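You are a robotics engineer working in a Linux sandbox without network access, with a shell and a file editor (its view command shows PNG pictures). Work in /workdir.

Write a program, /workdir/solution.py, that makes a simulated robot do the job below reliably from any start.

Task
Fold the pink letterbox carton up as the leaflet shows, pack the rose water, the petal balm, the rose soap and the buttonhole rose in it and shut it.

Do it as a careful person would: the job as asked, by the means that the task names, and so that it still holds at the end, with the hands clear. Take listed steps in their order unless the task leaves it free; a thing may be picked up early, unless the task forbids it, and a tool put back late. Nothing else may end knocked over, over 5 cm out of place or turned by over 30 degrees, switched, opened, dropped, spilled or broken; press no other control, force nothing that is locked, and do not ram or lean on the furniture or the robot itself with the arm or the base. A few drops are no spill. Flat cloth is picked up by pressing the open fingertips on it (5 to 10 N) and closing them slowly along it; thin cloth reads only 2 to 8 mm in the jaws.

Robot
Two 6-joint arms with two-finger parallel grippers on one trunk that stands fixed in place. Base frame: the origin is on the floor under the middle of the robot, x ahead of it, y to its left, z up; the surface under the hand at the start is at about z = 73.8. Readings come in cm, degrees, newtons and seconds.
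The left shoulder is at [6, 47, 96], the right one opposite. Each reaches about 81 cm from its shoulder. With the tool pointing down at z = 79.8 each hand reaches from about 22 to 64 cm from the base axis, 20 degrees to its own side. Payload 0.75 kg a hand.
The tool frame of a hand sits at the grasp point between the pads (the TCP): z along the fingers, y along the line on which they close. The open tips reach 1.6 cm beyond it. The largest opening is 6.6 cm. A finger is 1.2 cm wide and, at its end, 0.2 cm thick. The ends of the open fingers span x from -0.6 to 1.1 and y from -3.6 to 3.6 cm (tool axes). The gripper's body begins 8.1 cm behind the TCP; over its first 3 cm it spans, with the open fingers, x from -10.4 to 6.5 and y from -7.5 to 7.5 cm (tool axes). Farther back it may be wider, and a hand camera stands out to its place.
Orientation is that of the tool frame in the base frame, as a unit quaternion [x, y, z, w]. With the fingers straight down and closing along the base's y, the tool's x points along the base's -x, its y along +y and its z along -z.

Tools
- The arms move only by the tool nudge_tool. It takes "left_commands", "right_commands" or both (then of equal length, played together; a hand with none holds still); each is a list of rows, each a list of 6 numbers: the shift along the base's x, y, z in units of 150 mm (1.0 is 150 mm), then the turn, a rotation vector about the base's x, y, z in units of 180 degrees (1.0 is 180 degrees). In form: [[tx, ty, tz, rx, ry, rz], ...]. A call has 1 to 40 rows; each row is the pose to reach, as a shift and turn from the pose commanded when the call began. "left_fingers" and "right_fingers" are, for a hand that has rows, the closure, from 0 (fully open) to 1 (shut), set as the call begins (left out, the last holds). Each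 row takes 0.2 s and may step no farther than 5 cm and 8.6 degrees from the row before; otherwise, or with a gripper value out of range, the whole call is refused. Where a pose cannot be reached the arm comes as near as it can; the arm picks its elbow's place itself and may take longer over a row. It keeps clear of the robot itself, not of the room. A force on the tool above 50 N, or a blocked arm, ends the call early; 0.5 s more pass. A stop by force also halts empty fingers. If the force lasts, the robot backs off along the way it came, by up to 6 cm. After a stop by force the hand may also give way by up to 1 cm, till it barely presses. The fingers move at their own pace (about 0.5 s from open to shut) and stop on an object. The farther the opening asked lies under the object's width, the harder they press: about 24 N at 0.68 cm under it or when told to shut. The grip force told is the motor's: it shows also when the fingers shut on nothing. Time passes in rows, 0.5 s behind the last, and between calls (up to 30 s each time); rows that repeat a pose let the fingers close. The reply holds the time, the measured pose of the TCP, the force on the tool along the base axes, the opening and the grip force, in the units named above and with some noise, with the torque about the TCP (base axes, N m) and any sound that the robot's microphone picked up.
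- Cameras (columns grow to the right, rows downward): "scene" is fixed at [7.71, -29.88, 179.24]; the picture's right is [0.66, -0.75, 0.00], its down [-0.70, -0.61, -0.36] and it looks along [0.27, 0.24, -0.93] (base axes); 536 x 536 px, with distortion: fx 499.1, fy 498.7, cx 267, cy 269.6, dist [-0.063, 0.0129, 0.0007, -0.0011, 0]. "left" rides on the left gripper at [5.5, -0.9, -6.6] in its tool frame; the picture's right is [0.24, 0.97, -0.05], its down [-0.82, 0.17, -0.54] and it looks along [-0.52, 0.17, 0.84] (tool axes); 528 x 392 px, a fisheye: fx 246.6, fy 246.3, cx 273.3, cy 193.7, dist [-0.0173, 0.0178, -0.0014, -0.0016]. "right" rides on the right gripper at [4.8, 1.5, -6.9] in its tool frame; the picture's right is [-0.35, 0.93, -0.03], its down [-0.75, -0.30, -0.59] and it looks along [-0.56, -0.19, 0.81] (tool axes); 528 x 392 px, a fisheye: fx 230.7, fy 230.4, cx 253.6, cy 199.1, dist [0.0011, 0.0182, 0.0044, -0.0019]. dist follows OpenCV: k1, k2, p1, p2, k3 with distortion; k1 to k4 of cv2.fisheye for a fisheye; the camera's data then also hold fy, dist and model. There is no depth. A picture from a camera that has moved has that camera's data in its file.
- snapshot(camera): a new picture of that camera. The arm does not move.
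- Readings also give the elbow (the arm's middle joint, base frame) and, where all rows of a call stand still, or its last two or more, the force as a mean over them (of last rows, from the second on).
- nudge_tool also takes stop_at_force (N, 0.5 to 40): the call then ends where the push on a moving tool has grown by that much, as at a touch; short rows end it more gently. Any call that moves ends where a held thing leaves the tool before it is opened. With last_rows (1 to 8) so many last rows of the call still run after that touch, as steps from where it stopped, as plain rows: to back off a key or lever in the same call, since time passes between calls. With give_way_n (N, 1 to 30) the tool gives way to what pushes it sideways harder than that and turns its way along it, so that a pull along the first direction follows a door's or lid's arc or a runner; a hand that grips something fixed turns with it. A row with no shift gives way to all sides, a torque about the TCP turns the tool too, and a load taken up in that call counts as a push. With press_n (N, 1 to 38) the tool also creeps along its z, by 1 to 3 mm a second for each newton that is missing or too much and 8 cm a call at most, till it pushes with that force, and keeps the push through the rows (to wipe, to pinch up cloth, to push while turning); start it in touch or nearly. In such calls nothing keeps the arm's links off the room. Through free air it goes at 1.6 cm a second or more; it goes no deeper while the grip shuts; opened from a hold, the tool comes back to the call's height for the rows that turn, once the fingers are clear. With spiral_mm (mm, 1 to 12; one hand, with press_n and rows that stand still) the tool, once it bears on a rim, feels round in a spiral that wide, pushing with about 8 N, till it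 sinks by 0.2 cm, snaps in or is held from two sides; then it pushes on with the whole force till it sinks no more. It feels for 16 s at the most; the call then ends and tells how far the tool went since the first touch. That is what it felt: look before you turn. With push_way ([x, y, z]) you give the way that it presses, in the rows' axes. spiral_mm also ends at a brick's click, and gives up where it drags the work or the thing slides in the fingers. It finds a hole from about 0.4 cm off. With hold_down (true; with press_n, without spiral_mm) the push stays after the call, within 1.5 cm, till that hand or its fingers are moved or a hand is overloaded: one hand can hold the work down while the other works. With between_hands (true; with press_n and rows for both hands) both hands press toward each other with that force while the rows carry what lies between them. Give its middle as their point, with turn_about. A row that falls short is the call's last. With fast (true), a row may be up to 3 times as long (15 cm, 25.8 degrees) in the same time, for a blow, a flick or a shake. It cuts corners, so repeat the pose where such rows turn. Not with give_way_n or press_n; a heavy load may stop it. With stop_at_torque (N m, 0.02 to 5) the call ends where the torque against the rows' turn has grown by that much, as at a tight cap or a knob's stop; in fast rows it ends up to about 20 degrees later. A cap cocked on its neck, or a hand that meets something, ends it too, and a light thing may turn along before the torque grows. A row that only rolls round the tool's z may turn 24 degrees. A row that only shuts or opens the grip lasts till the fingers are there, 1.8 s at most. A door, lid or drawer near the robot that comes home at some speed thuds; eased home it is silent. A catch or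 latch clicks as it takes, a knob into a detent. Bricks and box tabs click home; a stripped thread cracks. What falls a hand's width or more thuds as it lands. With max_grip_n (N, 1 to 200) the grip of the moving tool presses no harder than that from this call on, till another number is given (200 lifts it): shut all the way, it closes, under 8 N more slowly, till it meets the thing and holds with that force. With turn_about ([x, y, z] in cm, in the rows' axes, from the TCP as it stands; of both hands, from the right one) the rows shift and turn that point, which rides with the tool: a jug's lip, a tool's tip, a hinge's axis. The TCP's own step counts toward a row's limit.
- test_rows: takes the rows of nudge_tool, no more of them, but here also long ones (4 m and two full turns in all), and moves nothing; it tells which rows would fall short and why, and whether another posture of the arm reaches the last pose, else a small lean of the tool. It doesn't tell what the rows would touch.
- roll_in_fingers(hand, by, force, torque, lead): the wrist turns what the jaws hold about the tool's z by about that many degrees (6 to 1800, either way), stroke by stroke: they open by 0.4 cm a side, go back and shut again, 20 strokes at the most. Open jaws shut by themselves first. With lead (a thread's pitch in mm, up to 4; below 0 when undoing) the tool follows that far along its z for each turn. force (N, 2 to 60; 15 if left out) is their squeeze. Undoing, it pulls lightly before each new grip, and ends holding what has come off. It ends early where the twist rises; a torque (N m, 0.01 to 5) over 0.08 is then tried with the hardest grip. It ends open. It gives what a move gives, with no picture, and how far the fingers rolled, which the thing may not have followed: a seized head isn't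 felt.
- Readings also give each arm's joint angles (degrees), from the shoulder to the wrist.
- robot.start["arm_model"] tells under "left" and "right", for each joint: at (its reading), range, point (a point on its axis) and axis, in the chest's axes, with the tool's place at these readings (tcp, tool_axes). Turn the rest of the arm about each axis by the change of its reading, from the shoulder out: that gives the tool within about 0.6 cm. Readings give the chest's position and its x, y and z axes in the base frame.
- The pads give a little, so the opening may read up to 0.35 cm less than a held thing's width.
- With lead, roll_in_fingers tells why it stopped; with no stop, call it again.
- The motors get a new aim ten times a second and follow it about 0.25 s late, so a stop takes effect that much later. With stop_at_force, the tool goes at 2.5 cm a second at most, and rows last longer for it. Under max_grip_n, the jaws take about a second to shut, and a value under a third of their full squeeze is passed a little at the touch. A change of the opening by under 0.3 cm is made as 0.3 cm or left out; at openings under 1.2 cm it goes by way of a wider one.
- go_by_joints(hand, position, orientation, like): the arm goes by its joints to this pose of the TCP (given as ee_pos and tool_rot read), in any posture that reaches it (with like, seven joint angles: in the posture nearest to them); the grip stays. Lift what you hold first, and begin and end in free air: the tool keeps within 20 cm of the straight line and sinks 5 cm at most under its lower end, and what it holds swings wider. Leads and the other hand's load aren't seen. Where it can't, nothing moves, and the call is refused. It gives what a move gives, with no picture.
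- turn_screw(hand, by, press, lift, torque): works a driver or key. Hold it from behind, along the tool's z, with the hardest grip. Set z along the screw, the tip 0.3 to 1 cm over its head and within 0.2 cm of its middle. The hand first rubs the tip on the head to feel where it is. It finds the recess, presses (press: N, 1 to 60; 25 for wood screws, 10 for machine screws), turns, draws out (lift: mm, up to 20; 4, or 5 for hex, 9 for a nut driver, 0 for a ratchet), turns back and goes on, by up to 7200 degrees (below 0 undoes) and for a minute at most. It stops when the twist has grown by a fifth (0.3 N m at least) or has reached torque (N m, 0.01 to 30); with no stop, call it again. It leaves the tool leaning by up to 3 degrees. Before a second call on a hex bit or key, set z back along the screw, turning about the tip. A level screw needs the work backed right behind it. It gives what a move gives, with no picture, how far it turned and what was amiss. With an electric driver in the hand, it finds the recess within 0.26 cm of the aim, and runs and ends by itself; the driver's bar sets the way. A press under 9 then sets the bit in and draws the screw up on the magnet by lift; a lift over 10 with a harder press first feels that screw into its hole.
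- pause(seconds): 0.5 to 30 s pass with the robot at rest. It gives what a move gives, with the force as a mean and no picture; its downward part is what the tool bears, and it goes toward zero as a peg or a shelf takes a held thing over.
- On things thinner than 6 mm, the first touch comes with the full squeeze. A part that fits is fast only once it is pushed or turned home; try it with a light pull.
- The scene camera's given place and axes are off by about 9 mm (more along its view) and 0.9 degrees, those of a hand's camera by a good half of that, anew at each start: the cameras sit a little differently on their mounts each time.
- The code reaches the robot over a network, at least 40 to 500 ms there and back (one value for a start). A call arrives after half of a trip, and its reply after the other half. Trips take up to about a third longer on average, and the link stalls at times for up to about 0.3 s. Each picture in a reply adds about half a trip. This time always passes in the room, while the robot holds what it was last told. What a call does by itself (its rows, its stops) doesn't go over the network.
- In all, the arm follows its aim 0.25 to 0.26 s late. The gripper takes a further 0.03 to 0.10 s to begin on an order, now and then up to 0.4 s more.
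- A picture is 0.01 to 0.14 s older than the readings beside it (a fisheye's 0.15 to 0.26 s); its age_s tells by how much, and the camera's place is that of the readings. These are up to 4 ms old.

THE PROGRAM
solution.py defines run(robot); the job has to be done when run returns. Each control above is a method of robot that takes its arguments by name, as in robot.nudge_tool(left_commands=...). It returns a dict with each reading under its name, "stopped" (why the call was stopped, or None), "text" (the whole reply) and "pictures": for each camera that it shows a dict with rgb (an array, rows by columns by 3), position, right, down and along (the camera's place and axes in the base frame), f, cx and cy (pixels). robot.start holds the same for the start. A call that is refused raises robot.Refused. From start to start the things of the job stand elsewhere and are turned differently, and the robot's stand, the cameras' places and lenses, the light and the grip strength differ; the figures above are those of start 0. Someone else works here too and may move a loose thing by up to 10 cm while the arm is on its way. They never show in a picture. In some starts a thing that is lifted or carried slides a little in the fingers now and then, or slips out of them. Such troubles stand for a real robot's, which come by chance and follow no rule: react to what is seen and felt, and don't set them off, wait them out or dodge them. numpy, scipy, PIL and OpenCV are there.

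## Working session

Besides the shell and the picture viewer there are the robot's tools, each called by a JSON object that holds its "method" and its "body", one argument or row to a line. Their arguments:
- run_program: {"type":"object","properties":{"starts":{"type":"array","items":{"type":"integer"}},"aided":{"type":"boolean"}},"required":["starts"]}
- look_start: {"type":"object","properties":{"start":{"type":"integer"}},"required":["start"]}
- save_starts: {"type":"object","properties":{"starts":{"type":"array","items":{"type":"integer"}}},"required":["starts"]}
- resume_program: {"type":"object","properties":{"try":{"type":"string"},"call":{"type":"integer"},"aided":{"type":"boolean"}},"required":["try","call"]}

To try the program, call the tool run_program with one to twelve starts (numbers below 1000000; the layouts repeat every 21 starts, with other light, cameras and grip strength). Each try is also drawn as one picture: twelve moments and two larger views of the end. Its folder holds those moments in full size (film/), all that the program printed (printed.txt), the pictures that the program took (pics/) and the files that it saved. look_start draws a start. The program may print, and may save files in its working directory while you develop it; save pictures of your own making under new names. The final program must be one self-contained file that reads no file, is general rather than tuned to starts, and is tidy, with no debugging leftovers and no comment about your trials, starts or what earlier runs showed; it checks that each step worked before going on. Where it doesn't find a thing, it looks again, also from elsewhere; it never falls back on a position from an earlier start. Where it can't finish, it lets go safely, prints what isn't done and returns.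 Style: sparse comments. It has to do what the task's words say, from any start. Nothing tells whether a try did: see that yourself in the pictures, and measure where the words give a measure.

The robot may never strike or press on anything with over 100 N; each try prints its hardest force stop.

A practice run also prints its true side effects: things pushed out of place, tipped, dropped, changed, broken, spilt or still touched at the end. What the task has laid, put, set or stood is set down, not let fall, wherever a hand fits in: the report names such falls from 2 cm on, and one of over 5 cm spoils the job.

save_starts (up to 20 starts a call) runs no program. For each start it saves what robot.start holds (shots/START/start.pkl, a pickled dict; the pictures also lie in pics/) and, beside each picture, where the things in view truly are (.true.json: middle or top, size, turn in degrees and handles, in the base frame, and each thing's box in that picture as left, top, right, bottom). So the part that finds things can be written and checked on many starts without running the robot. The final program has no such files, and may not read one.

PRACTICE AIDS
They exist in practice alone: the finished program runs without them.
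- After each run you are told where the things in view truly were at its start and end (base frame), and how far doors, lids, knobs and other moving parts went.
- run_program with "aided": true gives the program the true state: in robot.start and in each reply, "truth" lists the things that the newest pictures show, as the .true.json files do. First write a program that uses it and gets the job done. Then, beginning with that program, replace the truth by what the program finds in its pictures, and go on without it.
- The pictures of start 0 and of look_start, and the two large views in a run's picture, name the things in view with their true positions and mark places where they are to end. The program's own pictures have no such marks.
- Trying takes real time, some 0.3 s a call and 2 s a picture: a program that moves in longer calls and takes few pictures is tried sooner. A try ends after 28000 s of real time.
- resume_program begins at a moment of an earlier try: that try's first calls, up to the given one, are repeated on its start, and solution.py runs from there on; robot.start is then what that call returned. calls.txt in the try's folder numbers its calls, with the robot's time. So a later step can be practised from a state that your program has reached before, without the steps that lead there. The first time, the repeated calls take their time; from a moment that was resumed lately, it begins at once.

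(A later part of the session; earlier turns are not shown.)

```bash
cd /workdir && cat src/h_job.py src/i_fold.py
```

```text
# ---------------------------------------------------------------- working on the carton

FLAT = Carton((0, 0, 0), 0)


class Hand:
    """An arm at work. Its waypoints (place, axes, push) are given in the carton's frame."""

    def __init__(self, job, name):
        self.job, self.name, self.arm = job, name, job.rig.arms[name]
        self.holds = None

    @property
    def other(self):
        return self.job.hands[HANDS[self.name == HANDS[0]]]

    def here(self, up=0.0, back=0.0, push=(0, 0, 0)):
        p, R = self.arm.aim
        return *self.job.carton.to_local(p + up * UP - back * R[:, 2], R), vec(*push)

    def move(self, *path, jaws=None, grip=None, other=None, braced=False, **options):
        """Go along the path. The other hand may follow a path of its own, or brace the carton against the pushes."""
        c = self.job.carton
        if braced:
            other = [self.other.here(push=(-push[0], -push[1], self.other.arm.force[2])) for _, _, push in path]
        paths = {hand.name: [(*c.to_base(p, R), c.R @ push) for p, R, push in way] for hand, way in ((self, path), (self.other, other)) if way}
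        if jaws is not None:
            options['fingers'] = {self.name: 1 - min(jaws, OPEN) / OPEN}
        if jaws is not None or grip:
            options['max_grip_n'] = grip or 200
        why = self.job.rig.move(paths, **{'step': 1, **options})
        if why:
            raise Missed(why)

    def travel(self, goal, *path, height=9.0, step=2.5, **options):
        c = self.job.carton
        route = self.arm.route(c.to_base(*goal[:2]), c.origin[2] + height)
        self.move(*[self.job.fixed(*pose) for pose in route], *path, step=step, **options)

    def pinch(self, least=0.1, most=0.6, grip=None):
        self.move(self.here(), jaws=0, grip=grip, rest=6 if grip else 3)
        if not least < self.arm.opening < most:
            raise Missed(f'the jaws shut to {self.arm.opening} cm')
        self.arm.grips = True

    def let_go(self, jaws, *path, step=1.5):
        self.move(*[self.here()] * 3, *path, jaws=jaws, step=step)

    def hold_down(self, point, R, force=30):
        """Press the carton on the table with the open fingertips."""
        if self.holds == point:
            return
        self.release()
        self.travel(tip_at(point + 2.5 * UP, R), jaws=OPEN)
        self.job.confirm()
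        self.holds = point
        self.move(tip_at(point + 0.7 * UP, R), tip_at(point + 0.6 * UP, R, push=-0.5 * force * UP), step=0.7)
        self.move(self.here(push=-np.clip(1.5 * force - self.arm.load, 0.5 * force, 1.2 * force) * UP))

    def hold_front_wall(self):
        if self.holds == 'wall':
            return
        self.release()
        self.travel(self.job.tip((0, -7.8, 7)), jaws=3.5)
        self.job.confirm()
        self.move(self.job.tip((0, -7.8, 3.4)))
        self.holds = 'wall'
        self.pinch(0.6, 1.2)

    def release(self, jaws=3.0):
        """Stop holding the carton and rise clear of it."""
        if self.holds:
            self.move(self.here(push=3 * UP))
            self.let_go(jaws if self.holds == 'wall' else OPEN, self.here(up=7))
        self.holds = None

    def park(self):
        self.release()
        try:
            if np.linalg.norm(self.arm.aim[0] - parked(self.name)[0]) > 1:
                self.travel(self.job.fixed(*parked(self.name)), height=18, step=4, jaws=OPEN)
        except Missed:
            self.back_off()
            self.job.rig.go(self.name, parked(self.name))

    def back_off(self, wider=OPEN):
        """Let go, get into free air whatever has happened, and make the commanded pose known again."""
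        rig, arm, self.holds = self.job.rig, self.arm, None
        p, R = arm.pose
        rig.move({self.name: (p, R)})
        rig.move({self.name: (p, R)}, fingers={self.name: max(0, 1 - (arm.opening + wider) / OPEN)}, max_grip_n=200, rest=3)
        p = p + 4 * unit(UP - R[:, 2])
        rig.move({self.name: [(p, R), (p + 6 * UP, R)]}, step=1.5)
        rig.go(self.name, within_reach(self.name, (p + 7 * UP, R), 57))


class Job:
    """What is known about the work, and what its steps share."""

    def __init__(self, rig, carton):
        self.rig, self.carton, self.views, self.gifts = rig, carton, [], {}
        self.near = 1 if cos(carton.yaw) < 0 else -1
        self.hands = {name: Hand(self, name) for name in HANDS}
        self.fore, self.rear = (self.hands[name] for name in HANDS[::self.near])

    def angle(self, *creases):
        return sum(self.carton.angles[name] for name in creases)

    def axes(self, z):
        """Tool axes with the fingers along z and the hand camera on the robot's side."""
        return frame(z, self.near * X)

    def tip(self, point, tilt=0.0, finger=0.0, push=(0, 0, 0)):
        """Waypoint with the fingers tipped toward the lid, for the fingertip that stands that far toward the lid."""
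        return tip_at(vec(*point), self.axes(lean(Y, tilt)), -self.near * finger, push)

    def fixed(self, p, R, push=(0, 0, 0)):
        """Waypoint for a pose and a push in the base frame."""
        return *self.carton.to_local(p, R), vec(*push) @ self.carton.R

    def look(self, *outcomes, moved=2):
        """See where the carton is and how the creases stand that are expected at about these angles."""
        self.views = [self.rig.view(camera) for camera in ('scene', *HANDS)]
        trust = [1] + [0.4 if hand.holds else 1 for hand in self.hands.values()]
        for reach in sorted({moved, 12}):
            carton = track(self.views, trust, self.carton, outcomes or [{}], reach)
            if Sight(self.views[0]).agreement(carton) > 0.4:
                break
        self.carton = carton

    def confirm(self):
        """Make sure that the carton has stayed in its place while a hand was on its way."""
        before, views = self.carton, self.views
        self.look()
        self.views = views
        if self.carton.apart(before) > 1:
            raise Missed('the carton has been moved')

    def look_around(self):
        """Clear the view and see where the carton and the gifts are, if need be from other places."""
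        for hand in self.hands.values():
            hand.release()
        for hand in self.hands.values():
            hand.park()
        self.look()
        self.gifts = find_gifts(self.views, self.carton.origin[2])
        for hand in self.hands.values():
            for x, y in ((38, 8), (48, 30), (45, 55), (28, 64), (28, 22)):
                if len(self.gifts) < len(GIFTS):
                    hand.travel(self.fixed(*parked(hand.name, x, y)), step=4)
                    self.gifts = find_gifts([self.rig.view(hand.name), self.rig.view('scene')], self.carton.origin[2]) | self.gifts
            hand.park()

    def back_off(self, wider=OPEN):
        """Free the hands; one that holds the carton keeps it down till the other is clear."""
        hands = sorted(self.hands.values(), key=lambda hand: bool(hand.holds) + isinstance(hand.holds, tuple))
        if hands[1].holds:
            self.rig.move({hands[1].name: (*hands[1].arm.pose, -15 * UP)})
        for hand in hands:
            hand.back_off(wider)

    def insist(self, what, act, done, *outcomes, tries=4, moved=2):
        """Attempt a step until it is seen to be done."""
        for attempt in range(tries):
            try:
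                act(attempt)
            except Missed as why:
                print(f'{what}: {why}')
                self.back_off()
            self.look(*outcomes, moved=moved)
            if done():
                return
        raise Failed(f'could not {what}')

    def until(self, what, remaining, act, rounds=6):
        """Deal with the gifts that are seen to remain until there are none."""
        for _ in range(rounds):
            names = remaining()
            if not names:
                return
            try:
                for name in names:
                    act(name)
            except Missed as why:
                print(f'{what}: {why}')
                self.back_off(wider=2)
        raise Failed(f'could not {what}')


# ---------------------------------------------------------------- folding

def sign(s):
    return '+' if s > 0 else '-'


def facing(normal, toward):
    """Tool axes with the jaws closing along the normal."""
    z = unit(toward - normal * (toward @ normal))
    return np.column_stack([np.cross(normal, z), normal, z])


def pry(job, hand, edge, way, force, arc, attempt):
    """Catch an edge that lies on the table with one pad and lift it along an arc of (rise, advance, tilt)."""
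    def pad(advance, rise=0.0, tilt=10, push=(0, 0, 0)):
        return job.tip(edge + advance * w + rise * UP, way * tilt, -2.97 * way, push)

    w, gap, force = way * Y, 0.6 + 0.3 * attempt, force * (1 + attempt / 3)
    across = np.cross(UP, unit((edge - job.carton.local(shoulder(hand.name))) * [1, 1, 0]))
    across *= 2 * np.sign(across @ w)
    hand.travel(pad(-gap, 2), pad(-gap, 1), jaws=5.94)
    free = hand.arm.lag[2]
    hand.move(pad(-gap), pad(-gap, -0.4, push=-8 * UP), step=0.4)
    edge = edge + np.clip(hand.arm.lag[2] - 0.4 - free, -1, 0.1) * UP
    print('  level', (hand.arm.lag[2] - 0.4).round(2), free.round(2), hand.arm.load)  # dev
    hand.move(pad(-gap, 1), pad(-gap), pad(-gap, push=-3 * UP), pad(-gap, push=3 * w - 3 * UP), pad(0, push=3 * w - 3 * UP),
              pad(0, push=max(4, force) * w - 2 * UP + across), step=0.4, braced=True)
    hand.move(*[pad(0, push=force * w - UP + across)] * 2, *[pad(d, h, tilt, force * w + across) for h, d, tilt in arc],
              step=arc[-1][0] / 17, rest=8, jaws=0, grip=force + 1.5)
    return pad


def hold_blank(job):
    job.rear.hold_down((0, 6, 0), frame(lean(-Y, 35), Y))


def hold_tray(job):
    job.fore.hold_down((0, 0, 0), job.axes(lean(vec(-0.4 * job.near, 1, 0), 22)))


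def raise_side(job, s):
    """Break a side's crease by its ear, then fold it far enough over that it springs back to upright."""
    hand, wall, ear = job.fore, 'side' + sign(s), 'front ear' + sign(s)

    def by_ear(a, force=0):
        shape = FLAT.folded({wall: a, ear: 72})
        p = shape.on(ear, 13.8 * s, -11.4)
        R = facing(-job.near * shape.poses[ear][1][:, 2], rot(Y, -0.45 * s * a) @ lean(Y, 18))
        return tip_at(p, R, 0, force * unit(np.cross(-s * Y, p - 10.15 * s * X)))

    def behind(a, r=4.5, inward=0, down=0, yaw=0):
        p = FLAT.folded({wall: a}).on(wall, (10.15 + r) * s, -6.2, -HALF) + 0.6 * sin(yaw) * s * X
        R = facing(-job.near * s * rot(UP, s * yaw) @ X, lean(Y, 18 - yaw / 8 + (s != job.near) * max(0, 70 - a) / 8))
        return tip_at(p, R, -2.64 * job.near, (-inward * s, 0, -down))

    def start(attempt):
        hold_blank(job)
        if job.angle(ear) < 20:
            pad = pry(job, hand, vec(12.6 * s, -13.8, 0), 1, 2, ((1.04, 0.09, 10), (1.85, 0.29, 16), (2.63, 0.61, 23), (3.18, 0.91, 28)), attempt)
            hand.move(pad(-1, 3, 28), jaws=5.94, braced=True)
        else:
            hand.travel(job.tip((12.6 * s, -14.8, 3), 28, -2.97), jaws=5.94)
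        hand.move(*[job.tip((12.6 * s, y, 1.1), 28, -2.97) for y in (-14.8, -12.8)], by_ear(0))
        hand.pinch(grip=14)
        hand.move(*[by_ear(a, 5) for a in (3, 10, 20, 30)], *[by_ear(a, 4) for a in (40, 50, 65)], step=0.6, rest=8, braced=True)
        hand.move(by_ear(45), braced=True)
        hand.let_go(1.7, hand.here(back=4), hand.here(back=4, up=4))

    def overfold(attempt):
        hold_blank(job)
        now = job.angle(wall)
        hand.travel(behind(now - 14, 5.8), height=10, step=1.5, jaws=5.3)
        hand.move(*[behind(a, r, 3) for a, r in ((15, 4.5), (35, 4.3), (50, 4), (70, 3.5)) if a > now - 25], behind(86, 3, 3), braced=True)
        if job.angle(ear) > 0:
            hand.move(*[behind(88, 3, 3, yaw=yaw) for yaw in (30, 55, 76)], rest=3, braced=True)
            hand.move(*[behind(88, 3, 3, yaw=yaw) for yaw in (55, 30)], braced=True)
        end = 158 + 4 * attempt
        hand.move(behind(90, 4.5, 3), behind(110, 4.5, 4, 2), behind(125, 4.5, 5, 5), behind(142, 4.5, 5, 11), behind(end, 4.5, 5, 18),
                  step=0.6, braced=True)
        short = hand.arm.lag[2]
        hand.move(behind(end, 4.5, 5, 18 + np.clip(12 * short, -6, 12)), rest=22, braced=True)
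        print('  side', short.round(2), (hand.arm.pose[0][2] - hand.arm.aim[0][2]).round(2), hand.arm.load, tr())  # dev
        hand.move(*[behind(a) for a in (140, 120, 100, 80, 65)], braced=True)
        hand.move(hand.here(up=7), step=2)

    job.insist('lift a side', start, lambda: job.angle(wall) > 15, {wall: 28, ear: 40})
    job.insist('stand a side up', overfold, lambda: job.angle(wall) > 84, {wall: 91, ear: -30, 'back ear' + sign(s): -38})


def fold_ear(job, end, s):
    """Sweep an ear in, far enough that it springs back to square."""
    wall, ear = 'side' + sign(s), f'{end} ear' + sign(s)
    hand, k, hold = (job.fore, -1, lambda: hold_blank(job)) if end == 'front' else (job.rear, 1, lambda: press_front_wall(job))

    def behind(a):
        yaw = np.clip(0.75 * a, -10, 97)
        R = frame(lean(-k * Y, 8 + max(a, 0) / 11), vec(-s * sin(yaw), k * cos(yaw), 0))
        return tip_at(FLAT.folded({wall: 88, ear: a}).on(ear, 11.2 * s, 12.1 * k, -0.25), R, 1.5 * k * s)

    def sweep(attempt):
        hold()
        start = min(job.angle(ear) - 20, 55)
        hand.travel(behind(start), jaws=3)
        hand.move(*[behind(a) for a in (0, 25, 50, 70, 90, 110, 130, 153 + 7 * k + 5 * attempt) if a > start], rest=20)
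        hand.move(*[behind(a) for a in (120, 95, 72)], step=1.5)
        hand.move(hand.here(up=9), step=2)

    job.insist(f'fold a {end} ear in', sweep, lambda: job.angle(ear) > 78 + 4 * k, {ear: 86} | ({wall: 85} if end == 'front' else {}))


def fold_front(job):
    """Raise the front wall and roll its top and inner wall in over the ears until the tabs sit in their slots."""
    hand, rear, x = job.fore, job.rear, -6.5 * job.near

    def curled(a, t):
        return FLAT.folded({'front': a, 'top': t / 2, 'inner': t / 2})

    def by_end(a, t):
        shape = curled(a, t)
        return tip_at(shape.on('inner', 0, -17.6), job.axes(shape.poses['inner'][1][:, 1]))

    def over(a, t, tilt=20, jaws=5.6, along=3.9, down=0, off=0):
        return job.tip(curled(a, t).on('inner', x, -14.2 - along, -0.2) - off * Y, tilt, jaws / 2, -down * UP)

    def on_top(y, height, down=0):
        return tip_at(vec(7 * job.near, y, height), frame(lean(-job.near * X - Y, 50), Y - job.near * X), 0, -down * UP)

    def start(attempt):
        hold_blank(job)
        if job.angle('front', 'top', 'inner') < 15:
            pad = pry(job, hand, vec(0, -19.3, 0), 1, 7, ((1, 0.05, 10), (2, 0.3, 10), (2.9, 0.7, 10), (3.5, 1.2, 10), (3.9, 2, 14)), attempt)
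            hand.move(pad(-1, 3, 30), jaws=5.94, braced=True)
        else:
            hand.travel(job.tip((0, -20.3, 3), 30, -2.97), jaws=5.94)
        hand.move(*[job.tip((0, y, 0.75), 35, -2.97) for y in (-20.3, -18.5)], by_end(2, 50), step=0.7)
        hand.pinch(grip=20)
        hand.move(by_end(30, 40), by_end(50, 40), by_end(70, 35), by_end(85, 25), step=0.6, rest=5)
        hand.move(by_end(65, 45), by_end(45, 65), by_end(42, 45))
        hand.let_go(3, hand.here(back=4.5))

    def roll(attempt):
        hold_blank(job)
        now, curl = job.angle('front') - 3, min(job.angle('top', 'inner'), 120)
        if curl < 70:
            hand.travel(over(now, curl, 30, off=3), height=12, jaws=5.6)
            hand.move(over(now, curl, 30), *[over(a, max(t, curl)) for a, t in ((60, 30), (80, 50), (85, 70))],
                      over(87, 90, down=3), over(88, 120, 12, down=5), step=0.8)
        else:
            tilt = 86 - 0.7 * max(now, 45)
            hand.travel(over(now, curl - 25, tilt, OPEN), height=12, jaws=OPEN)
            hand.move(over(now, curl - 8, tilt, OPEN))
            hand.move(over(now, curl, tilt, 4.9), over(70, max(curl, 100), 40, 4.9), over(87, max(curl, 110), 26, 4.9),
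                      over(88, 122, 12, 4.9, down=5), step=0.8, jaws=4.9)
        hand.move(over(88, 140, 2, 4.2, 4.3, 7), step=0.5, jaws=4.2)
        hand.move(over(89, 153, -8, 3.4, 4.6, 5), step=0.5, jaws=3.4)
        # As the hand rights itself, the inner pad lifts the tabs over the bottom.
        hand.move(hand.here(), job.tip((x, -7.6, 1.6), -7), job.tip((x, -7.8, 1.8 + 0.1 * attempt), 1 + attempt), step=0.3, rest=6, jaws=0)
        if not 0.6 < hand.arm.opening < 1.25:
            raise Missed('the inner wall does not go in')
        hand.move(hand.here(), job.tip((x, -7.8, 1.2), push=-10 * UP), step=0.2, rest=5, grip=6)
        hand.holds = 'wall'

    def lock(attempt):
        job.rig.heard = ''
        roll(attempt)
        rear.release()
        rear.travel(on_top(-7.6, 7.5), height=10, jaws=0)
        job.look({'front': 90, 'top': 62, 'inner': 118})
        for y in (-7.6, -8, -7.2):
            rear.move(on_top(y, 7.2))
            job.rig.settle(rear.name)
            rear.move(on_top(y, 6.3), on_top(y, 6, 20), step=0.5, rest=15)
            print('  press', job.carton.local(rear.arm.tip()), rear.arm.load, hand.arm.opening, tr())  # dev
            if 'click' in job.rig.heard:
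                break
            rear.move(on_top(y, 7.2))
        hand.release(OPEN)
        rear.move(on_top(y, 6.3), on_top(y, 8), on_top(0, 13), step=1.5)

    job.insist('lift the front wall', start, lambda: job.angle('front') > 22, {'front': 38, 'top': 20, 'inner': 16})
    job.insist('lock the front wall', lock, lambda: job.angle('front') > 82 and job.angle('top', 'inner') > 165,
               {'front': 89.5, 'top': 85, 'inner': 94}, {'front': 51, 'top': 45, 'inner': 58}, tries=5)
    job.carton = job.carton.folded({name + s: 90 for name in ('side', 'front ear') for s in '+-'})


def press_front_wall(job):
    job.fore.hold_front_wall()
    job.fore.move(job.fore.here(push=-12 * UP))


def by_flap(job, back, lid, flap, along=2.7, x=0.0, lift=0.0):
    """Waypoint with the jaws on the flap; the lid's angle counts from the table."""
    shape = FLAT.folded({'back': back, 'lid': lid - back, 'flap': flap})
    return tip_at(shape.on('flap', x * job.near, 28.7 + along), job.axes(-shape.poses['flap'][1][:, 1]), 0, lift * UP)


def take_flap(job, x=0.0):
    now = job.angle('back'), job.angle('back', 'lid'), job.angle('flap')
    job.rear.travel(by_flap(job, *now, 8, x), by_flap(job, *now, x=x), height=12, step=2, jaws=5.5)
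    job.rear.pinch()


def raise_back(job):
    """Pull the back wall up by the lid, which breaks the creases of both."""
    hand, x = job.rear, -4 * job.near

    def pull(attempt):
        hold_tray(job)
        if job.angle('back', 'lid', 'flap') > 40:
            take_flap(job, 6)
        else:
            if job.angle('back', 'lid') < 4:
                arc = [(h, h * h / 38, max(10, 3.5 * h - 21)) for h in (1, 2, 4, 6, 8, 10, 12, 14)]
                pad = pry(job, hand, vec(x, 33.2, 0), -1, 3, arc, attempt)
                hand.move(*[hand.here()] * 3, pad(-5.3, 16.2, 28), pad(-1, 1, 35), jaws=5.94, braced=True)
            else:
                hand.travel(job.tip((x, 34.2, 1), -35, 2.97), height=14, jaws=5.94)
            hand.move(job.tip((x, 31.7, 1), -40, 2.97), by_flap(job, 0, 20, 25, x=-4), by_flap(job, 0, 35, 10, x=-4), by_flap(job, 0, 50, 0, x=6))
            hand.pinch()
        hand.move(by_flap(job, 0, 70, 0, x=6), by_flap(job, 0, 88, 0, x=6))
        hand.move(*[by_flap(job, a, 88, 0, x=6, lift=6 * cos(a)) for a in (10, 30, 50)], by_flap(job, 70, 100, -12, x=6, lift=5),
                  by_flap(job, 86, 108, -22, x=6, lift=8), step=0.6, rest=10)
        hand.move(by_flap(job, 60, 90, 0, x=6), by_flap(job, 48, 70, 0, x=6), by_flap(job, 45, 60, 0, x=6), step=1.5)
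        hand.let_go(OPEN, hand.here(back=5))

    job.insist('raise the back wall', pull, lambda: job.angle('back') > 20, {'back': 37, 'lid': 23, 'flap': 0})


def bend_wing(job, s):
    """Pinch a wing of the raised lid and roll it in."""
    hand, wing = job.rear, 'wing' + sign(s)

    def on_wing(a, r=3.1, back=0):
        t, R = FLAT.folded(job.carton.angles).poses['lid']
        out, tilt = vec(s * cos(a), 0, sin(a)), 6 + a / 10
        return tip_at(t + R @ (vec(9.7 * s, 25.1 + back, 0) + r * out), R @ frame(-cos(tilt) * Y - sin(tilt) * out, s * job.near * out))

    def roll(attempt):
        hold_tray(job)
        now = job.angle(wing)
        hand.travel(on_wing(now, 3.6, 8), on_wing(now, 3.6, 5), on_wing(now), height=22, step=2, jaws=OPEN)
        hand.pinch()
        hand.move(*[on_wing(a) for a in range(25, 126, 25) if a > now], rest=10)
        hand.move(on_wing(100), on_wing(75))
        hand.move(on_wing(75), on_wing(70, 3.6, 8), step=2.5, jaws=2)

    job.insist('bend a wing in', roll, lambda: job.angle(wing) > 50, {wing: 68, 'back': 37, 'lid': 23})


def bend_flap(job):
    """Fold the flap in while laying the lid back. The flap stays springy, for that is what keeps the lid shut."""
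    hand = job.rear

    def fold(attempt):
        hold_tray(job)
        take_flap(job)
        lowering = [by_flap(job, *shape) for shape in ((18, 38, 18), (3, 15, 45)) if shape[1] < job.angle('back', 'lid')]
        hand.move(*lowering, by_flap(job, 0, 3, 75), by_flap(job, 0, 1, 100), by_flap(job, 0, 1, 122 + 4 * attempt), rest=15)
        hand.move(by_flap(job, 0, 1, 100), by_flap(job, 0, 2, 75))
        hand.let_go(3, by_flap(job, 0, 2, 75, 11))

    job.insist('bend the flap in', fold, lambda: job.angle('flap') > 56 and job.angle('back', 'lid') < 28, {'back': 1, 'lid': 8, 'flap': 66})


def crease_wing(job, s):
    """Press a wing over on to the lying lid, so that it springs back to square."""
    hand, wing = job.rear, 'wing' + sign(s)

    def outside(out, height, down=0.0, above=0.0):
        R = frame(lean(s * X, np.degrees(np.arcsin((height - 0.6) / 6))), Y)
        return tip_at(vec((9.7 + out) * s, 22.5, HALF + height + above), R, 3 * np.sign(s * R[0, 1]), -down * UP)

    def behind(a, down=0.0):
        return outside(3.2 * cos(a), 3.2 * sin(a) + 0.2, down)

    def press(attempt):
        hold_tray(job)
        hand.travel(outside(3.3, 3, above=7), outside(3.3, 3), step=1.5, jaws=6)
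        hand.move(*[behind(a) for a in (70, 90, 110, 130, 150)], behind(170, 3 + 6 * attempt), step=0.7, rest=20)
        hand.move(behind(140), behind(110), behind(85), outside(1, 3, above=9), step=1.5)

    job.insist('crease a wing', press, lambda: job.angle(wing) > 84, {wing: 93, 'lid': 5})
```

```bash
cd /workdir && cat src/g_grips.py src/j_pack.py src/k_shut.py src/l_run.py
```

```text
# ---------------------------------------------------------------- planning how the gifts are taken and laid

def arrangements():
    """Ways to lay the gifts out in the carton: for each its X, Y and the direction of its length."""
    for y in (1, -1):
        for x in (1, -1):
            yield {WATER: (5.4 * x, 0.2 - 1.6 * y, 90), SOAP: (-5.2 * x, 0.2 - 2.6 * y, 90), BALM: (0.2 * x, 0.2 - 2.0 * y, 0),
                   ROSE: (-0.6 * x, 0.2 + 3.8 * y, 90 - 90 * x)}


def gripper_points(opening):
    """Points on the outside of the fingers, the gripper's body and its camera, in the tool frame."""
    fingers = [(0.27 + x * (0.5 + 0.12 * up), y * (opening / 2 + 0.2 + 0.36 * up), 1.6 - up)
               for up in (0, 2, 4, 5, 6, 8) for x in (-1, 1) for y in (-1, 1)]
    return np.array(fingers + [(0, 7.5, -8.1), (0, -7.5, -8.1), (-10.4, 0, -9), (7.5, 2.5, -6), (7.5, -2.5, -6)])


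def strain(hand, p, R):
    """How far a pose lies beyond what the arm does with ease."""
    q = joints(hand, p, R)
    body = p + gripper_points(6)[-5:] @ R.T
    platform = np.minimum(20.5 - body[:, 0], 87 - body[:, 2]).max()
    return (max(0, stretch(hand, p, R) - 57.5) + max(0, 19 - stretch(hand, p, R)) + max(0, platform)
            + 0.2 * (max(0, 18 - q[4]) + max(0, q[4] - 120) + max(0, abs(q[5]) - 165)))


def gripping(name, middle, R):
    """Pose of the tool that holds a gift whose middle is over this point of the surface."""
    height, beyond = (1.9, 1.1) if name == ROSE else (1.3, 0.65 - 0.9 * abs(R[2, 1]))
    return tip_at(middle + height * UP + beyond * R[:, 2], R)[:2]


def plan_grip(name, lying, goal, carton):
    """The cheapest way to take a gift from one (middle, direction) to another: cost, hand and the tool axes at both."""
    outside, best = gripper_points(GIFTS[name][1] + 1), (np.inf,)

    def effort(hand, middle, R):
        p = gripping(name, middle, R)[0]
        x, y, z = carton.local(np.vstack([p + outside @ R.T, middle])).T
        beyond = np.maximum(abs(x) - 9.6, abs(y - 0.2) - 7.1)
        rubs = max(0, np.minimum(6 - z, beyond).max()) * (beyond[-1] < 0)
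        return 100 * (rubs + strain(hand, p + 4.5 * UP, R)) + abs(joints(hand, p, R)[5]) / 30

    for hand in HANDS:
        for pitch, roll in [(p, r) for r in (0, 10, -10, 20, -20, 30, -30) for p in sorted(range(-48, 49, 8), key=abs)]:
            held = rot(X, roll) @ rot(Y, pitch) @ DOWN
            cost = abs(pitch) + (1.5 if name == ROSE else 4) * abs(roll)
            if cost >= best[0] or max(np.linalg.norm((p - shoulder(hand))[:2]) for p in (lying[0], goal[0])) > 76:
                continue
            for flip in (0, 180):
                lay = rot(UP, goal[1] + flip) @ held
                takes = [rot(UP, lying[1] + flip + a) @ held for a in range(0, 360, {BALM: 20, ROSE: 360}.get(name, 180))]
                efforts = [effort(hand, lying[0], R) for R in takes]
                total = cost + min(efforts) + effort(hand, goal[0], lay)
                if total < best[0]:
                    best = (total, hand, takes[np.argmin(efforts)], lay)
    return best


# ---------------------------------------------------------------- moving the gifts and the carton

def carry(job, name, goal, height):
    """Take a gift to a (middle, direction) and set it down there."""
    def at(middle, R, up=0.0):
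        return job.fixed(*gripping(name, middle + up * UP, R))

    _, width, _, force = GIFTS[name]
    for _ in range(4):
        if name not in job.gifts:
            raise Missed(f'the {name} is not to be seen')
        middle, along = job.gifts[name]
        plan = plan_grip(name, job.gifts[name], goal, job.carton)
        if plan[0] > 400:
            raise Missed(f'the {name} is out of reach')
        hand, take, lay = job.hands[plan[1]], *plan[2:]
        hand.other.park()
        hand.travel(at(middle - 3.5 * take[:, 2], take, 3.5), height=14, step=4, jaws=OPEN)
        job.rig.settle(hand.name, within=0.3)
        seen = find_gifts([job.rig.view(hand.name)], middle[2], (middle[:2] - 13, middle[:2] + 13), lenience=0.2)
        if name not in seen:
            raise Missed(f'the {name} is not where it seemed')
        job.gifts[name] = seen[name]
        twist = {BALM: 0, ROSE: wrap(job.gifts[name][1] - along)}.get(name, wrap(2 * (job.gifts[name][1] - along)) / 2)
        if np.linalg.norm(job.gifts[name][0] - middle) < 1.5 and abs(twist) < 12:
            break
    else:
        raise Missed(f'the {name} does not lie still')
    middle, take = job.gifts[name][0], rot(UP, twist) @ take
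    hand.move(at(middle, take, 4), at(middle, take), step=1.2, jaws=width + 3)
    hand.pinch(0.85 * width - 0.3, 1.1 * width + 0.4, force)
    jaws = hand.arm.opening + 1
    try:
        hand.travel(at(goal[0], lay, height - 2), height=height)
        job.rig.settle(hand.name)
        job.confirm()
        hand.move(at(goal[0], lay))
    except Missed:
        if hand.arm.opening > jaws - 1.4:
            job.rig.go(hand.name, gripping(name, middle + 12 * UP, take))
            hand.move(at(middle, take))
        raise
    hand.let_go(jaws, at(goal[0], lay, 9))
    job.gifts[name] = goal


def footprint(name, middle, along):
    """A gift as a row of discs: their middles and their radius."""
    length, width = GIFTS[name][:2]
    radius = max(width, 4.4 * (name == ROSE)) / 2
    return middle[:2] + np.linspace(radius - length / 2, length / 2 - radius, 5)[:, None] * [cos(along), sin(along)], radius


def clearance(areas):
    """Function that tells how far points lie from the convex hulls of some sets of points."""
    free = np.ones((260, 400), np.uint8)
    for points in areas:
        cv2.fillConvexPoly(free, cv2.convexHull(np.round(2 * points[:, 1::-1] + [200, 40]).astype(np.int32)), 0)
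    distance = cv2.distanceTransform(free, cv2.DIST_L2, 5) / 2
    return lambda points: sample(distance, 2 * points[None, :, ::-1] + [200, 40]).min()


def sliding(carton, goal, n):
    return [Carton(carton.origin + (goal.origin - carton.origin) * t, carton.yaw + wrap(goal.yaw - carton.yaw) * t, carton.angles)
            for t in np.linspace(0, 1, n + 1)]


def work_place(job, stage):
    """Where the arms can best fold the carton's front (stage 0) or its back (1), and the room that the fingers need there."""
    c = job.carton
    x = np.clip(c.origin[0], 42, 43.5 - stage)
    place = Carton((x, job.near * (4.5 + 1.3 * (x - 42)) * (1 - stage), c.origin[2]), 90 + job.near * (90 - 9 * stage), c.angles)
    boxes = [(-4, 4, -25, 0), (-18, 18, -20, 0)] if stage == 0 else [(-7, 0, 0, 39), (-15, 15, -11, 15)]
    return place, [np.array([place.at(x * job.near, y, 0) for x in box[:2] for y in box[2:]]) for box in boxes]


def room_needed(job, stage):
    place, areas = work_place(job, stage)
    return areas + [np.array([c.on(name, x, y) for x, y in PANELS[name][3]]) for c in sliding(job.carton, place, 12) for name in NAMES]


def free_spot(job, name, stage):
    """The nearest place on bare table where a gift is out of the way."""
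    middle, along = job.gifts[name]
    others = [footprint(other, *lying)[0] for other, lying in job.gifts.items() if other != name]
    now, later, apart = clearance(room_needed(job, stage)), clearance(room_needed(job, 1)), clearance(others)
    known = clearance([np.vstack([*others, middle[:2], *(area[:, :2] for area in room_needed(job, 0))])])
    around = np.array([lying[0][:2] + 5 * vec(cos(a), sin(a)) for lying in job.gifts.values() for a in range(0, 360, 20)])
    bare = bare_table(job.views, middle[2], around)
    spots = []
    for x in range(30, 66, 2):
        for y in range(-60, 61, 2):
            for twist in {BALM: (0,), ROSE: (0, -45, 45, -90, 90)}.get(name, (0, -45, 45, 90)):
                spot = vec(x, y, job.carton.origin[2]), along + twist
                discs, radius = footprint(name, *spot)
                if now(discs) > radius + 2.2 and apart(discs) > radius + 6:
                    doubt = max(known(disc[None]) for disc in discs[::2]) + 15 * (1 - bare(discs, radius + 2))
                    spots.append((np.linalg.norm(spot[0] - middle) + abs(twist) / 20 + 0.3 * doubt ** 2 + 25 * (later(discs) < radius + 2.2), spot))
    for _, spot in sorted(spots, key=lambda spot: spot[0])[:40]:
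        if plan_grip(name, job.gifts[name], spot, job.carton)[0] < 150:
            return spot
    raise Missed(f'there is no room for the {name}')


def make_room(job, stage):
    """Put the gifts aside that lie where the carton is to go."""
    def in_the_way():
        job.look_around()
        distance = clearance(room_needed(job, stage))
        return [name for name, lying in job.gifts.items() for discs, radius in [footprint(name, *lying)] if distance(discs) < radius + 1]

    job.until('make room', in_the_way, lambda name: carry(job, name, free_spot(job, name, stage), 8.5))


def towing(job, hand, place, points, lead):
    """Waypoints on which a fingertip, pressed on one of the points, takes the carton along."""
    def option(x, y, R):
        tips = [c.at(x * job.near, y, 0.35) for c in sliding(job.carton, place, 6)]
        way = tips[-1] - tips[0] + 1e-3
        end = tips[-1] + min(lead, np.linalg.norm(way)) * unit(way)
        stops = [(tips[0] + 3 * UP, 0 * UP), (tips[0], 0 * UP), (tips[0], -8 * UP), *[(p, 4 * unit(way) - 8 * UP) for p in (*tips, end)],
                 *[(end, force * UP) for force in (-8, -6, -3, 0, 3)], (end + 1.5 * UP, 0 * UP)]
        cost = sum(strain(hand.name, *tip_at(p, R)[:2]) for p in tips) + R[2, 2] - abs(y - 6) / 50
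        return cost, [job.fixed(*tip_at(p, R, 0, push)) for p, push in stops]

    leans = [frame(lean(vec(x, -SIDE[hand.name]), tilt), -X) for x in (1, -1) for tilt in (12, 24, 32, 40)]
    return min((option(*point, R) for point in points for R in leans), key=lambda option: option[0])[1]


def slide(job, stage):
    """Slide the carton to its place under a fingertip of each hand; where they slip, by many strokes."""
    place = work_place(job, stage)[0]

    def drag(attempt):
        lead = 0.2 if attempt < 3 else 3
        fore = towing(job, job.fore, place, [(0, 2)] if stage else [(0, -6), (-8, -5), (8, -5)], lead)
        rear = towing(job, job.rear, place, [(-4, 27), (-8, 25), (-8, 17), (-6, 14)][:4 - 3 * stage], lead)
        job.rear.travel(rear[0], step=4, height=12, jaws=0)
        job.fore.travel(fore[0], step=4, height=12, jaws=0)
        job.confirm()
        job.fore.move(*fore[1:], other=rear[1:])
        halfway, job.carton = sliding(job.carton, place, 2)[1:]
        job.fore.move(job.fore.here(up=8), job.tip((0, -17, 12), 10), other=[job.rear.here(up=10)], step=3)
        job.carton = halfway

    def there():
        return (abs(job.carton.origin - place.origin)[:2] < [0.8, 1.5]).all() and abs(wrap(job.carton.yaw - place.yaw)) < 2.5

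    make_room(job, stage)
    if not there():
        job.insist('slide the carton into reach', drag, there, tries=20, moved=12)


def pack(job):
    def slot(layout, name):
        return job.carton.at(*layout[name][:2], 0.45), job.carton.yaw + layout[name][2]

    def unpacked():
        job.look_around()
        return [name for name in GIFTS if name not in job.gifts or np.linalg.norm(job.gifts[name][0] - slot(layout, name)[0]) > 3]

    job.look_around()
    layout = min(arrangements(), key=lambda layout: sum(plan_grip(name, job.gifts[name], slot(layout, name), job.carton)[0] for name in job.gifts))
    job.until('pack', unpacked, lambda name: carry(job, name, slot(layout, name), 10))


# ---------------------------------------------------------------- shutting the lid

def raise_lid(job):
    """Lift the lid by its flap, scoop the shut fingers under it and push the back wall up."""
    hand = job.rear

    def under_lid(a, r):
        return job.tip((0, 13.45 + r * cos(a), 0.4 + r * sin(a)), -48)

    def behind_wall(a, tilt, force=0):
        return job.tip(FLAT.folded({'back': a}).on('back', 0, 12.35, -0.3), -tilt, 0, -force * Y)

    def lift(attempt):
        job.fore.hold_front_wall()
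        take_flap(job)
        hand.move(*[by_flap(job, 0, a, 54, x=3) for a in (25, 50, 70 + 4 * attempt)], step=1.5, rest=5)
        hand.move(by_flap(job, 0, 50, 58, x=3), by_flap(job, 0, 25, 85), step=1.5)
        hand.move(by_flap(job, 0, 22, 66), step=1.5)
        hand.let_go(3, by_flap(job, 0, 22, 66, 8))

    def scoop(attempt):
        job.fore.hold_front_wall()
        hand.travel(job.tip((0, 35, 10), -40), job.tip((0, 32, 2.5), -48), under_lid(8, 13), height=13, step=1.5, jaws=0)
        hand.move(under_lid(25, 13), under_lid(45, 12.5), under_lid(70, 10), under_lid(82, 6), job.tip((0, 15.3, 2), -48),
                  job.tip((0, 14.6, 0.25), -45), job.tip((0, 13, 0.25), -45))
        hand.move(behind_wall(20, 45, 1), behind_wall(45, 48, 1), behind_wall(72, 55, 2), behind_wall(86, 58, 2), step=0.6, rest=10, braced=True)
        hand.move(behind_wall(60, 55), behind_wall(40, 55), job.tip((0, 17, 6), -65), step=1.2, braced=True)

    if job.angle('back', 'lid') < 14:
        job.insist('lift the lid', lift, lambda: job.angle('back', 'lid') > 11, {'back': 2, 'lid': 20, 'flap': 64})
    if job.angle('back') < 22:
        job.insist('push the back wall up', scoop, lambda: job.angle('back') > 22, {'back': 35, 'lid': 31})


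def shut_lid(job):
    """The rear hand brings back wall and lid over with its open jaws; the fore hand tucks the flap in and presses the lid home."""
    fore, rear = job.fore, job.rear

    def at(y, z, tilt=50, down=0):
        return job.tip((0, y, z), tilt, 0, -down * UP)

    def behind(a, tilt, force=0):
        return job.tip(FLAT.folded({'back': a}).on('back', 0, 12.15, -0.3), -tilt, OPEN / 2, -force * Y)

    def on_flap(ajar, flap, force, along=3.7, off=0):
        shape = FLAT.folded({'back': 87, 'lid': 93 - ajar, 'flap': flap})
        return job.tip(shape.on('flap', 0, 28.7 + along, -0.35 - off), 50, 0, force * Y)

    def shut(attempt):
        raise_lid(job)
        fore.release()
        fore.travel(at(-11, 4), at(-8.6, 4), step=1.5, jaws=0)
        if attempt:
            rear.travel(at(24, 8, -70), height=12)
        rear.move(*[at(16.5, 6.8, -74)] * 2, behind(48, 74), jaws=OPEN)
        rear.move(behind(70, 72, 1), behind(82, 62, 1), behind(84, 45, 1), behind(85, 32), step=0.6, braced=True)
        fore.move(at(-12, 5), at(-13, 10))
        job.look({'back': 86.5, 'lid': 70.5, 'flap': 64})
        ajar, flap = 180 - job.angle('back', 'lid'), job.angle('flap')
        if not 16 < ajar < 32:
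            raise Missed('the lid does not come down')
        fore.move(on_flap(ajar, flap - 3, 0, off=1), on_flap(ajar, 80, 1), step=0.8)
        fore.move(on_flap(ajar, 95, 1.5), on_flap(23, 112, 2), other=[behind(86, 32, 1), behind(86, 31, 2)], step=0.5)
        fore.move(on_flap(18, 112, 2, 3.3), on_flap(13, 104, 2, 2.5), other=[behind(86, 26, 2), behind(87, 21, 2)], step=0.4)
        fore.move(at(-9, 7, 45), at(-9, 11, 45), at(-5.5, 11, 45), at(-5.8, 5.6, 45), at(-5.8, 5.6, 45, 1.5), step=0.8, rest=3)
        rear.move(behind(70, 30), at(18, 16, -30))
        fore.move(at(-6, 8, 45), at(-13, 15, 45))

    job.insist('shut the lid', shut, lambda: job.angle('back', 'lid') > 175 and job.angle('back') > 80,
               {'back': 88, 'lid': 92, 'flap': 87}, {'back': 50, 'lid': 52, 'flap': 45})


# ---------------------------------------------------------------- the job

def fold(job):
    near, far = job.near, -job.near
    slide(job, 0)
    for s in (far, near):
        raise_side(job, s)
    for s in (near, far):
        fold_ear(job, 'front', s)
    fold_front(job)
    slide(job, 1)
    for s in (near, far):
        fold_ear(job, 'back', s)
    raise_back(job)
    for s in (near, far):
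        bend_wing(job, s)
    bend_flap(job)
    for s in (far, near):
        crease_wing(job, s)


def run(robot):
    rig = Rig(robot)
    try:
        job = Job(rig, calibrate(rig))
    except (Failed, Missed) as why:
        print(f'Nothing is done: {why}.')
        return
    steps = {'folding the carton': fold, 'packing the gifts': pack, 'shutting the lid': shut_lid}
    for k, step in enumerate(steps.values()):
        try:
            step(job)
        except (Failed, Missed) as why:
            job.back_off()
            print(f'Not done: {", ".join(list(steps)[k:])} ({why}).')
            return
    print('The carton is folded, packed and shut.')
```

```bash
cd /workdir && cat dev/aid.py dev/exp.py build.sh t.sh dev/show.py dev/lib.py; cat dev/devtail.py | head -60
```

```text
DEV['lenient'] = True
import builtins
def print(*a, **k):
    with open('trace.txt', 'a') as f: builtins.print(*a, **k, file=f)
    if a and str(a[0]).startswith(('Not done', 'Nothing', 'The carton')): builtins.print(*a)
def _packview(v): return dict(v.__dict__, rgb=v.rgb.astype(np.uint8))
def _cs(c): return (c.origin, c.yaw, c.angles)
def _fresh(): return [TN[k] for k, t in DEV['T'].items() if k in TN and t['n'] > DEV['n'] - 3]
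def _keep(kind, views, **kw):
    pickle.dump(dict(kind=kind, n=DEV['n'], views=[_packview(v) for v in views], what=DEV.get('what'), arms={h: (a.pose, a.opening, a.q) for h, a in DEV_JOB[0].rig.arms.items()}, **kw), open('looks.pkl', 'ab'))
DEV_JOB = [None]
def true_gift(name, table):
    t = DEV['T'][name]; p = vec(*t['centre']) + DEV['ref'][0]; p[2] = table
    a = t['yaw'] - 90 * (name == ROSE); hint = DEV_JOB[0].gifts.get(name, (0, 0))[1]
    return p, a + 180 * (name == ROSE and cos(a - hint) < 0)
def _aided(): return 'carton' in DEV['T']
_look = Job.look
def _devlook(self, *outcomes, moved=2):
    prior = self.carton; t0 = time.process_time(); _look(self, *outcomes, moved=moved); dt = time.process_time() - t0
    c = self.carton; t = true_carton(prior) if _aided() else None; expected = outcomes[0] if outcomes else {}
    _keep('track', self.views, prior=_cs(prior), expected=expected, outcomes=outcomes, moved=moved, trust=[1] + [0.4 if h.holds else 1 for h in self.hands.values()], truth=t and _cs(t), fresh=_fresh(), found=_cs(c))
    err = ''
    if t:
        d = t.local(c.origin)[:2]
        err = ' ERR' + (f' {d.round(2)} {wrap(c.yaw - t.yaw):.1f}' if np.linalg.norm(d) > .3 or abs(wrap(c.yaw - t.yaw)) > 1.3 else '') + ''.join(f' {n}={c.angles[n]:.0f}/{t.angles[n]:.0f}' for n in _fresh() if n not in ('top', 'inner') and abs(c.angles[n] - t.angles[n]) > (6 if n in expected else 99))
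    if outcomes or moved > 2 or len(err) > 4:
        print(f"{DEV['last']['time_s']:.0f}s {DEV.get('what', '')[:14]}", tr(*expected) if t else f"[{DEV['n']}] {c.origin[:2].round(1)} y{c.yaw:.0f} " + ' '.join(f'{n}={c.angles[n]:.0f}' for n in expected), f'a{Sight(self.views[0]).agreement(c):.2f}', err * (len(err) > 4))
Job.look = _devlook
_find_gifts = find_gifts
def find_gifts(views, table, *a, **k):
    t = {n: true_gift(n, table) for n in GIFTS if n in DEV['T']} if _aided() else None
    g = _find_gifts(views, table, *a, **k); job = DEV_JOB[0]
    if a:
        p = (a[0][0] + a[0][1]) / 2; name = min(job.gifts, key=lambda n: np.linalg.norm(job.gifts[n][0][:2] - p))
        _keep('close', views, name=name, prior=p, truth=t and t[name], found=g, carton=_cs(job.carton))
        print(f"  [{DEV['n']}] {name[-5:]}", *([f"at {g[name][0][:2].round(1)} {g[name][1]:.0f}", f'err {(g[name][0] - t[name][0])[:2].round(1)}' if t else ''] if name in g else ['NOT SEEN']))
    else:
        _keep('gifts', views if len(views) < 3 else [], truth=t, found=g)
        for n in GIFTS:
            if n not in g or t and n in t and np.linalg.norm((g[n][0] - t[n][0])[:2]) > 2: print('  GIFT ERR', DEV['n'], n, g.get(n), t and t.get(n))
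    return g
_init = Job.__init__
def _devinit(self, *a):
    _init(self, *a); DEV_JOB[0] = self
    if _aided(): true_carton(self.carton)
    if 'calfit' in DEV: print('cal', len(DEV['calfit'][1]), np.sort(DEV['calfit'][1])[-3:].round(1), DEV.get('ref'))
    save_state('cal')
Job.__init__ = _devinit
def save_state(name):
    job = DEV_JOB[0]; DEV.pop('cal', None); out, globals()['print'] = print, lambda *a, **k: None
    job.rig.scene.rgb = None
    checkpoint(f"{DEV['n']}", job.rig, job.carton, {k: v for k, v in job.__dict__.items() if k not in ('rig', 'carton', 'hands', 'fore', 'rear', 'views')}, {h: x.holds for h, x in job.hands.items()})
    globals()['print'] = out
def load_state(robot, run, call):
    d, (rig, carton, rest, holds) = unpack(pickle.load(open(f'/workdir/runs/{run}/ck_{call}.pkl', 'rb')))
    DEV.update(d); rig.robot = robot
    if robot is not None: _note(robot.start)
    job = Job.__new__(Job); _init(job, rig, carton); job.__dict__.update(rest); DEV_JOB[0] = job
    for h, x in holds.items(): job.hands[h].holds = x
    return job
_insist, _until = Job.insist, Job.until
def _devinsist(self, what, *a, **k):
    DEV['what'] = what; _insist(self, what, *a, **k); save_state(what); DEV['what'] = ''
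def _devuntil(self, what, *a, **k):
    DEV['what'] = what; _until(self, what, *a, **k); save_state(what); DEV['what'] = ''
Job.insist, Job.until = _devinsist, _devuntil
full_run = run
def resume(robot):
    """Find the checkpoint that belongs to the resumed moment."""
    for f in sorted(glob.glob('/workdir/runs/*/ck_*.pkl'), reverse=True):
        last = pickle.load(open(f, 'rb'))[0].get('last', {})
        if abs(last.get('time_s', -99) - robot.start['time_s']) < 8 and all(np.linalg.norm(vec(*last[k]) - robot.start[k]) < 0.15 for k in ('left_ee_pos', 'right_ee_pos')):
            print('resumed', f)
            return load_state(robot, f.split('/')[3], f.split('ck_')[1][:-4])
    raise SystemExit('no checkpoint')
def skip(job, *whats):
    inner = Job.insist
    Job.insist = lambda self, what, *a, **k: None if what in whats else inner(self, what, *a, **k)
def run(robot):
    t = robot.start['time_s']
    if t < 1: return full_run(robot)
    job = resume(robot)
    DEV['abort'] = 1
    skip(job, 'lift the front wall')
    try: fold_front(job)
    except Failed: pass
#!/bin/bash
cd /workdir; cat src/*.py dev/devtail.py dev/aid.py dev/exp.py > solution.py; python3 -m py_compile solution.py
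#!/bin/bash
# t.sh RUN [grep pattern]
for d in /workdir/runs/$1*; do echo "== $(basename $d)"; grep -vE "WHY|left hand\): the force" $d/trace.txt | grep -E "${2:-.}" | cut -c1-${3:-150}; done
import sys
from lib import *
run,a,b=sys.argv[1],int(sys.argv[2]),int(sys.argv[3]); hands=sys.argv[4:] or ['left']
T={}
for n,name,last,arms,t in log(run):
    T.update(t)
    if a<=n<=b:
        ct=T['carton']; ref=pickle.load(open(sorted(glob.glob(f"/workdir/runs/{run}/ck_*.pkl") or glob.glob(f"/workdir/runs/077_{run.split('_')[1]}/ck_*.pkl"))[0],'rb'))[0]['ref']
        c=Carton(vec(*ct['centre'][:2],0)+ref[0],ct['yaw'])
        s=f'{n} {name[:5]}'
        for h in hands:
            sent,aim,pose=arms[h]
            z=pose[1][:,2]@c.R
            s+=f" | {h[0]} tip{c.local(pose[0]+pose[1]@TIP).round(1)} e{((pose[0]-aim[0])@c.R).round(1)} tilt{np.degrees(np.arcsin(z[1])):.0f} F{(vec(*last[h+'_ft_force'])@c.R).round(0)} o{last[h+'_opening']} g{last[h+'_finger_force']}"
        print(s, f"t{ct['tilt']}", ' '.join(f"{TN[k]}={v['now']:.0f}" for k,v in t.items() if TN.get(k) in os.environ.get('K','front top inner').split()), (last['stopped'] or '')[:0]+('STOP' if last['stopped'] else ''))
import glob as _g
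for _f in sorted(_g.glob('/workdir/src/*.py')): exec(compile(open(_f).read(),_f,'exec'))
from util import loadpic,truths,start,save,grid,lastrun,pickle,json,glob,os
def overlay(view,carton,scale=1,col=(0,255,0)):
    im=cv2.resize(view.rgb.astype(np.uint8),None,fx=scale,fy=scale,interpolation=cv2.INTER_CUBIC)
    for p in (view.project(carton.edges()[0])+0.5)*scale-0.5:
        if abs(p).max()<5000: cv2.circle(im,(int(round(p[0])),int(round(p[1]))),0 if scale==1 else 1,col,-1)
    return im
exec(open('/workdir/dev/devtail.py').read())

def log(run):
    f=open(glob.glob(f'/workdir/runs/{run:03d}_*/log.pkl')[0] if isinstance(run,int) else f'/workdir/runs/{run}/log.pkl','rb'); out=[]
    while True:
        try: out.append(pickle.load(f))
        except EOFError: return out
def looks(run,kind=None):
    f=open(f'/workdir/runs/{run}/looks.pkl','rb'); out=[]
    while True:
        try: d=pickle.load(f)
        except EOFError: return out
        if d['kind']=='gifts': d['views']=d['views'] or prev['views']; d['carton']=prev['truth'] or prev['found']
        if d['kind']=='track': prev=d
        if kind in (None,d['kind']): out.append(d)
def mkview(d):
    v=View.__new__(View); v.__dict__.update(d); v.rgb=v.rgb.astype(np.float32); return v
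def crop(view,carton,im,half=98,scale=2):
    u,v=(view.project(carton.at(0,5,0))*scale).astype(int); h=half*scale
    im=np.pad(im,((h,h),(h,h),(0,0))); return im[v:v+2*h,u:u+2*h]
import pickle, os, time, glob
np.set_printoptions(precision=2, suppress=True, linewidth=170)
DEV = {'n': 0, 'T': {}}
_call = Rig.call
def _note(r):
    for t in r.get('truth', []) or []:
        DEV['T'][t['name'].replace('pink letterbox carton', '').strip() or 'carton'] = dict(t, n=DEV['n'])
def _devcall(self, name, **kw):
    r = _call(self, name, **kw)
    DEV['n'] += 1; _note(r)
    if 'left_ee_pos' in r: DEV['last'] = {k: v for k, v in r.items() if k not in ('truth', 'pictures')}
    if 'left_ee_pos' in r: pickle.dump((DEV['n'], name, DEV['last'], {h: (a.sent, a.aim, a.pose) for h, a in self.arms.items()}, {k: v for k, v in DEV['T'].items() if v['n'] == DEV['n']}), open('log.pkl', 'ab'))
    extra = {k: r[k] for k in r if not k.endswith(('ee_pos','tool_rot','ft_force','moment','opening','finger_force','joint angles','elbow',"tool's z of",'chest position','chest axes')) and 'mean' not in k and k not in ('stopped', 'text', 'time_s', 'truth', 'pictures', 'taken', 'stops so far')}
    extra.update({k: r[k] for k in r if 'short' in k})
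    if extra: print('  !!', DEV['n'], str(extra)[:150])
    if r['stopped'] and 'limit' in r['stopped'] and not DEV.get('lenient'): print('STOP', tr()); raise SystemExit
    return r
Rig.call = _devcall
TN = {'front wall': 'front', 'wall top': 'top', 'inner wall': 'inner', 'back wall': 'back', 'lid': 'lid', 'lid flap': 'flap'}
for _w, _s in (('right', '+'), ('left', '-')):
    TN.update({_w + ' side': 'side' + _s, _w + ' front ear': 'front ear' + _s, _w + ' back ear': 'back ear' + _s, _w + ' lid wing': 'wing' + _s})
def true_angles():
    T = DEV['T']; ang = {TN[k]: t['now'] for k, t in T.items() if k in TN}
    n = max(t['n'] for k, t in T.items() if k in TN); fresh = {TN[k]: t for k, t in T.items() if k in TN and t['n'] == n}
    if not ('back' in fresh and 'lid' in fresh):
        ct = T['carton']; c = Carton(vec(*ct['centre']) - HALF * UP, ct['yaw'])
        pts = [(y, c.local(vec(*fresh[k]['pivot']))[1:]) for k, y in (('lid', 0), ('flap', 15.25), ('wing+', 7.6), ('wing-', 7.6)) if k in fresh]
        def miss(x):
            r = [(x[i] - ang[k]) * (1 if k in fresh else 0.004) for i, k in enumerate(('back', 'lid'))]
            for y, p in pts: r += [8.15 + 5.3 * cos(x[0]) + y * cos(x.sum()) - p[0], HALF + 5.3 * sin(x[0]) + y * sin(x.sum()) - p[1]]
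            return r
        ang['back'], ang['lid'] = least_squares(miss, [ang['back'], ang['lid'] + 5]).x
        T['back wall']['now'], T['lid']['now'] = ang['back'], ang['lid']
    return ang
def tr(*names):
    T = DEV['T']
    if 'carton' not in T: return ''
    true_angles(); c = T['carton']; old = DEV.setdefault('shown', {}); out = []
    for k, t in sorted(T.items()):
        if k in TN and (abs(t['now'] - old.get(k, 0)) > 1.5 or TN[k] in names or names == ('all',)):
            old[k] = t['now']; out.append(f"{TN[k].replace('front ear', 'fe').replace('back ear', 'be')}={t['now']:.0f}")
    return f"[{DEV['n']}] c{c['centre'][0]},{c['centre'][1]} y{c['yaw']:.0f} " + (f"tilt{c['tilt']} " if c['tilt'] else '') + ' '.join(out)
def checkpoint(name, *state):
    rig = state[0]; robot, rig.robot = rig.robot, None
    def pack(o):
        if isinstance(o, dict): return {k: pack(v) for k, v in o.items()}
        if isinstance(o, (list, tuple)): return type(o)(pack(v) for v in o)
        if type(o).__name__ in globals() and hasattr(o, '__dict__'): return {'__cls': type(o).__name__, **pack(o.__dict__)}
        return o
    pickle.dump(pack((DEV, state)), open(f'ck_{name}.pkl', 'wb')); rig.robot = robot
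    DEV.pop('cal', None)
    print('CHECKPOINT', name, 'call', DEV['n'])
def unpack(o):
    if isinstance(o, dict):
        d = {k: unpack(v) for k, v in o.items() if k != '__cls'}
        if '__cls' not in o: return d
        c = globals()[o['__cls']]; x = c.__new__(c); x.__dict__.update(d); return x
    if isinstance(o, (list, tuple)): return type(o)(unpack(v) for v in o)
    return o
def restore(robot, run, name):
```

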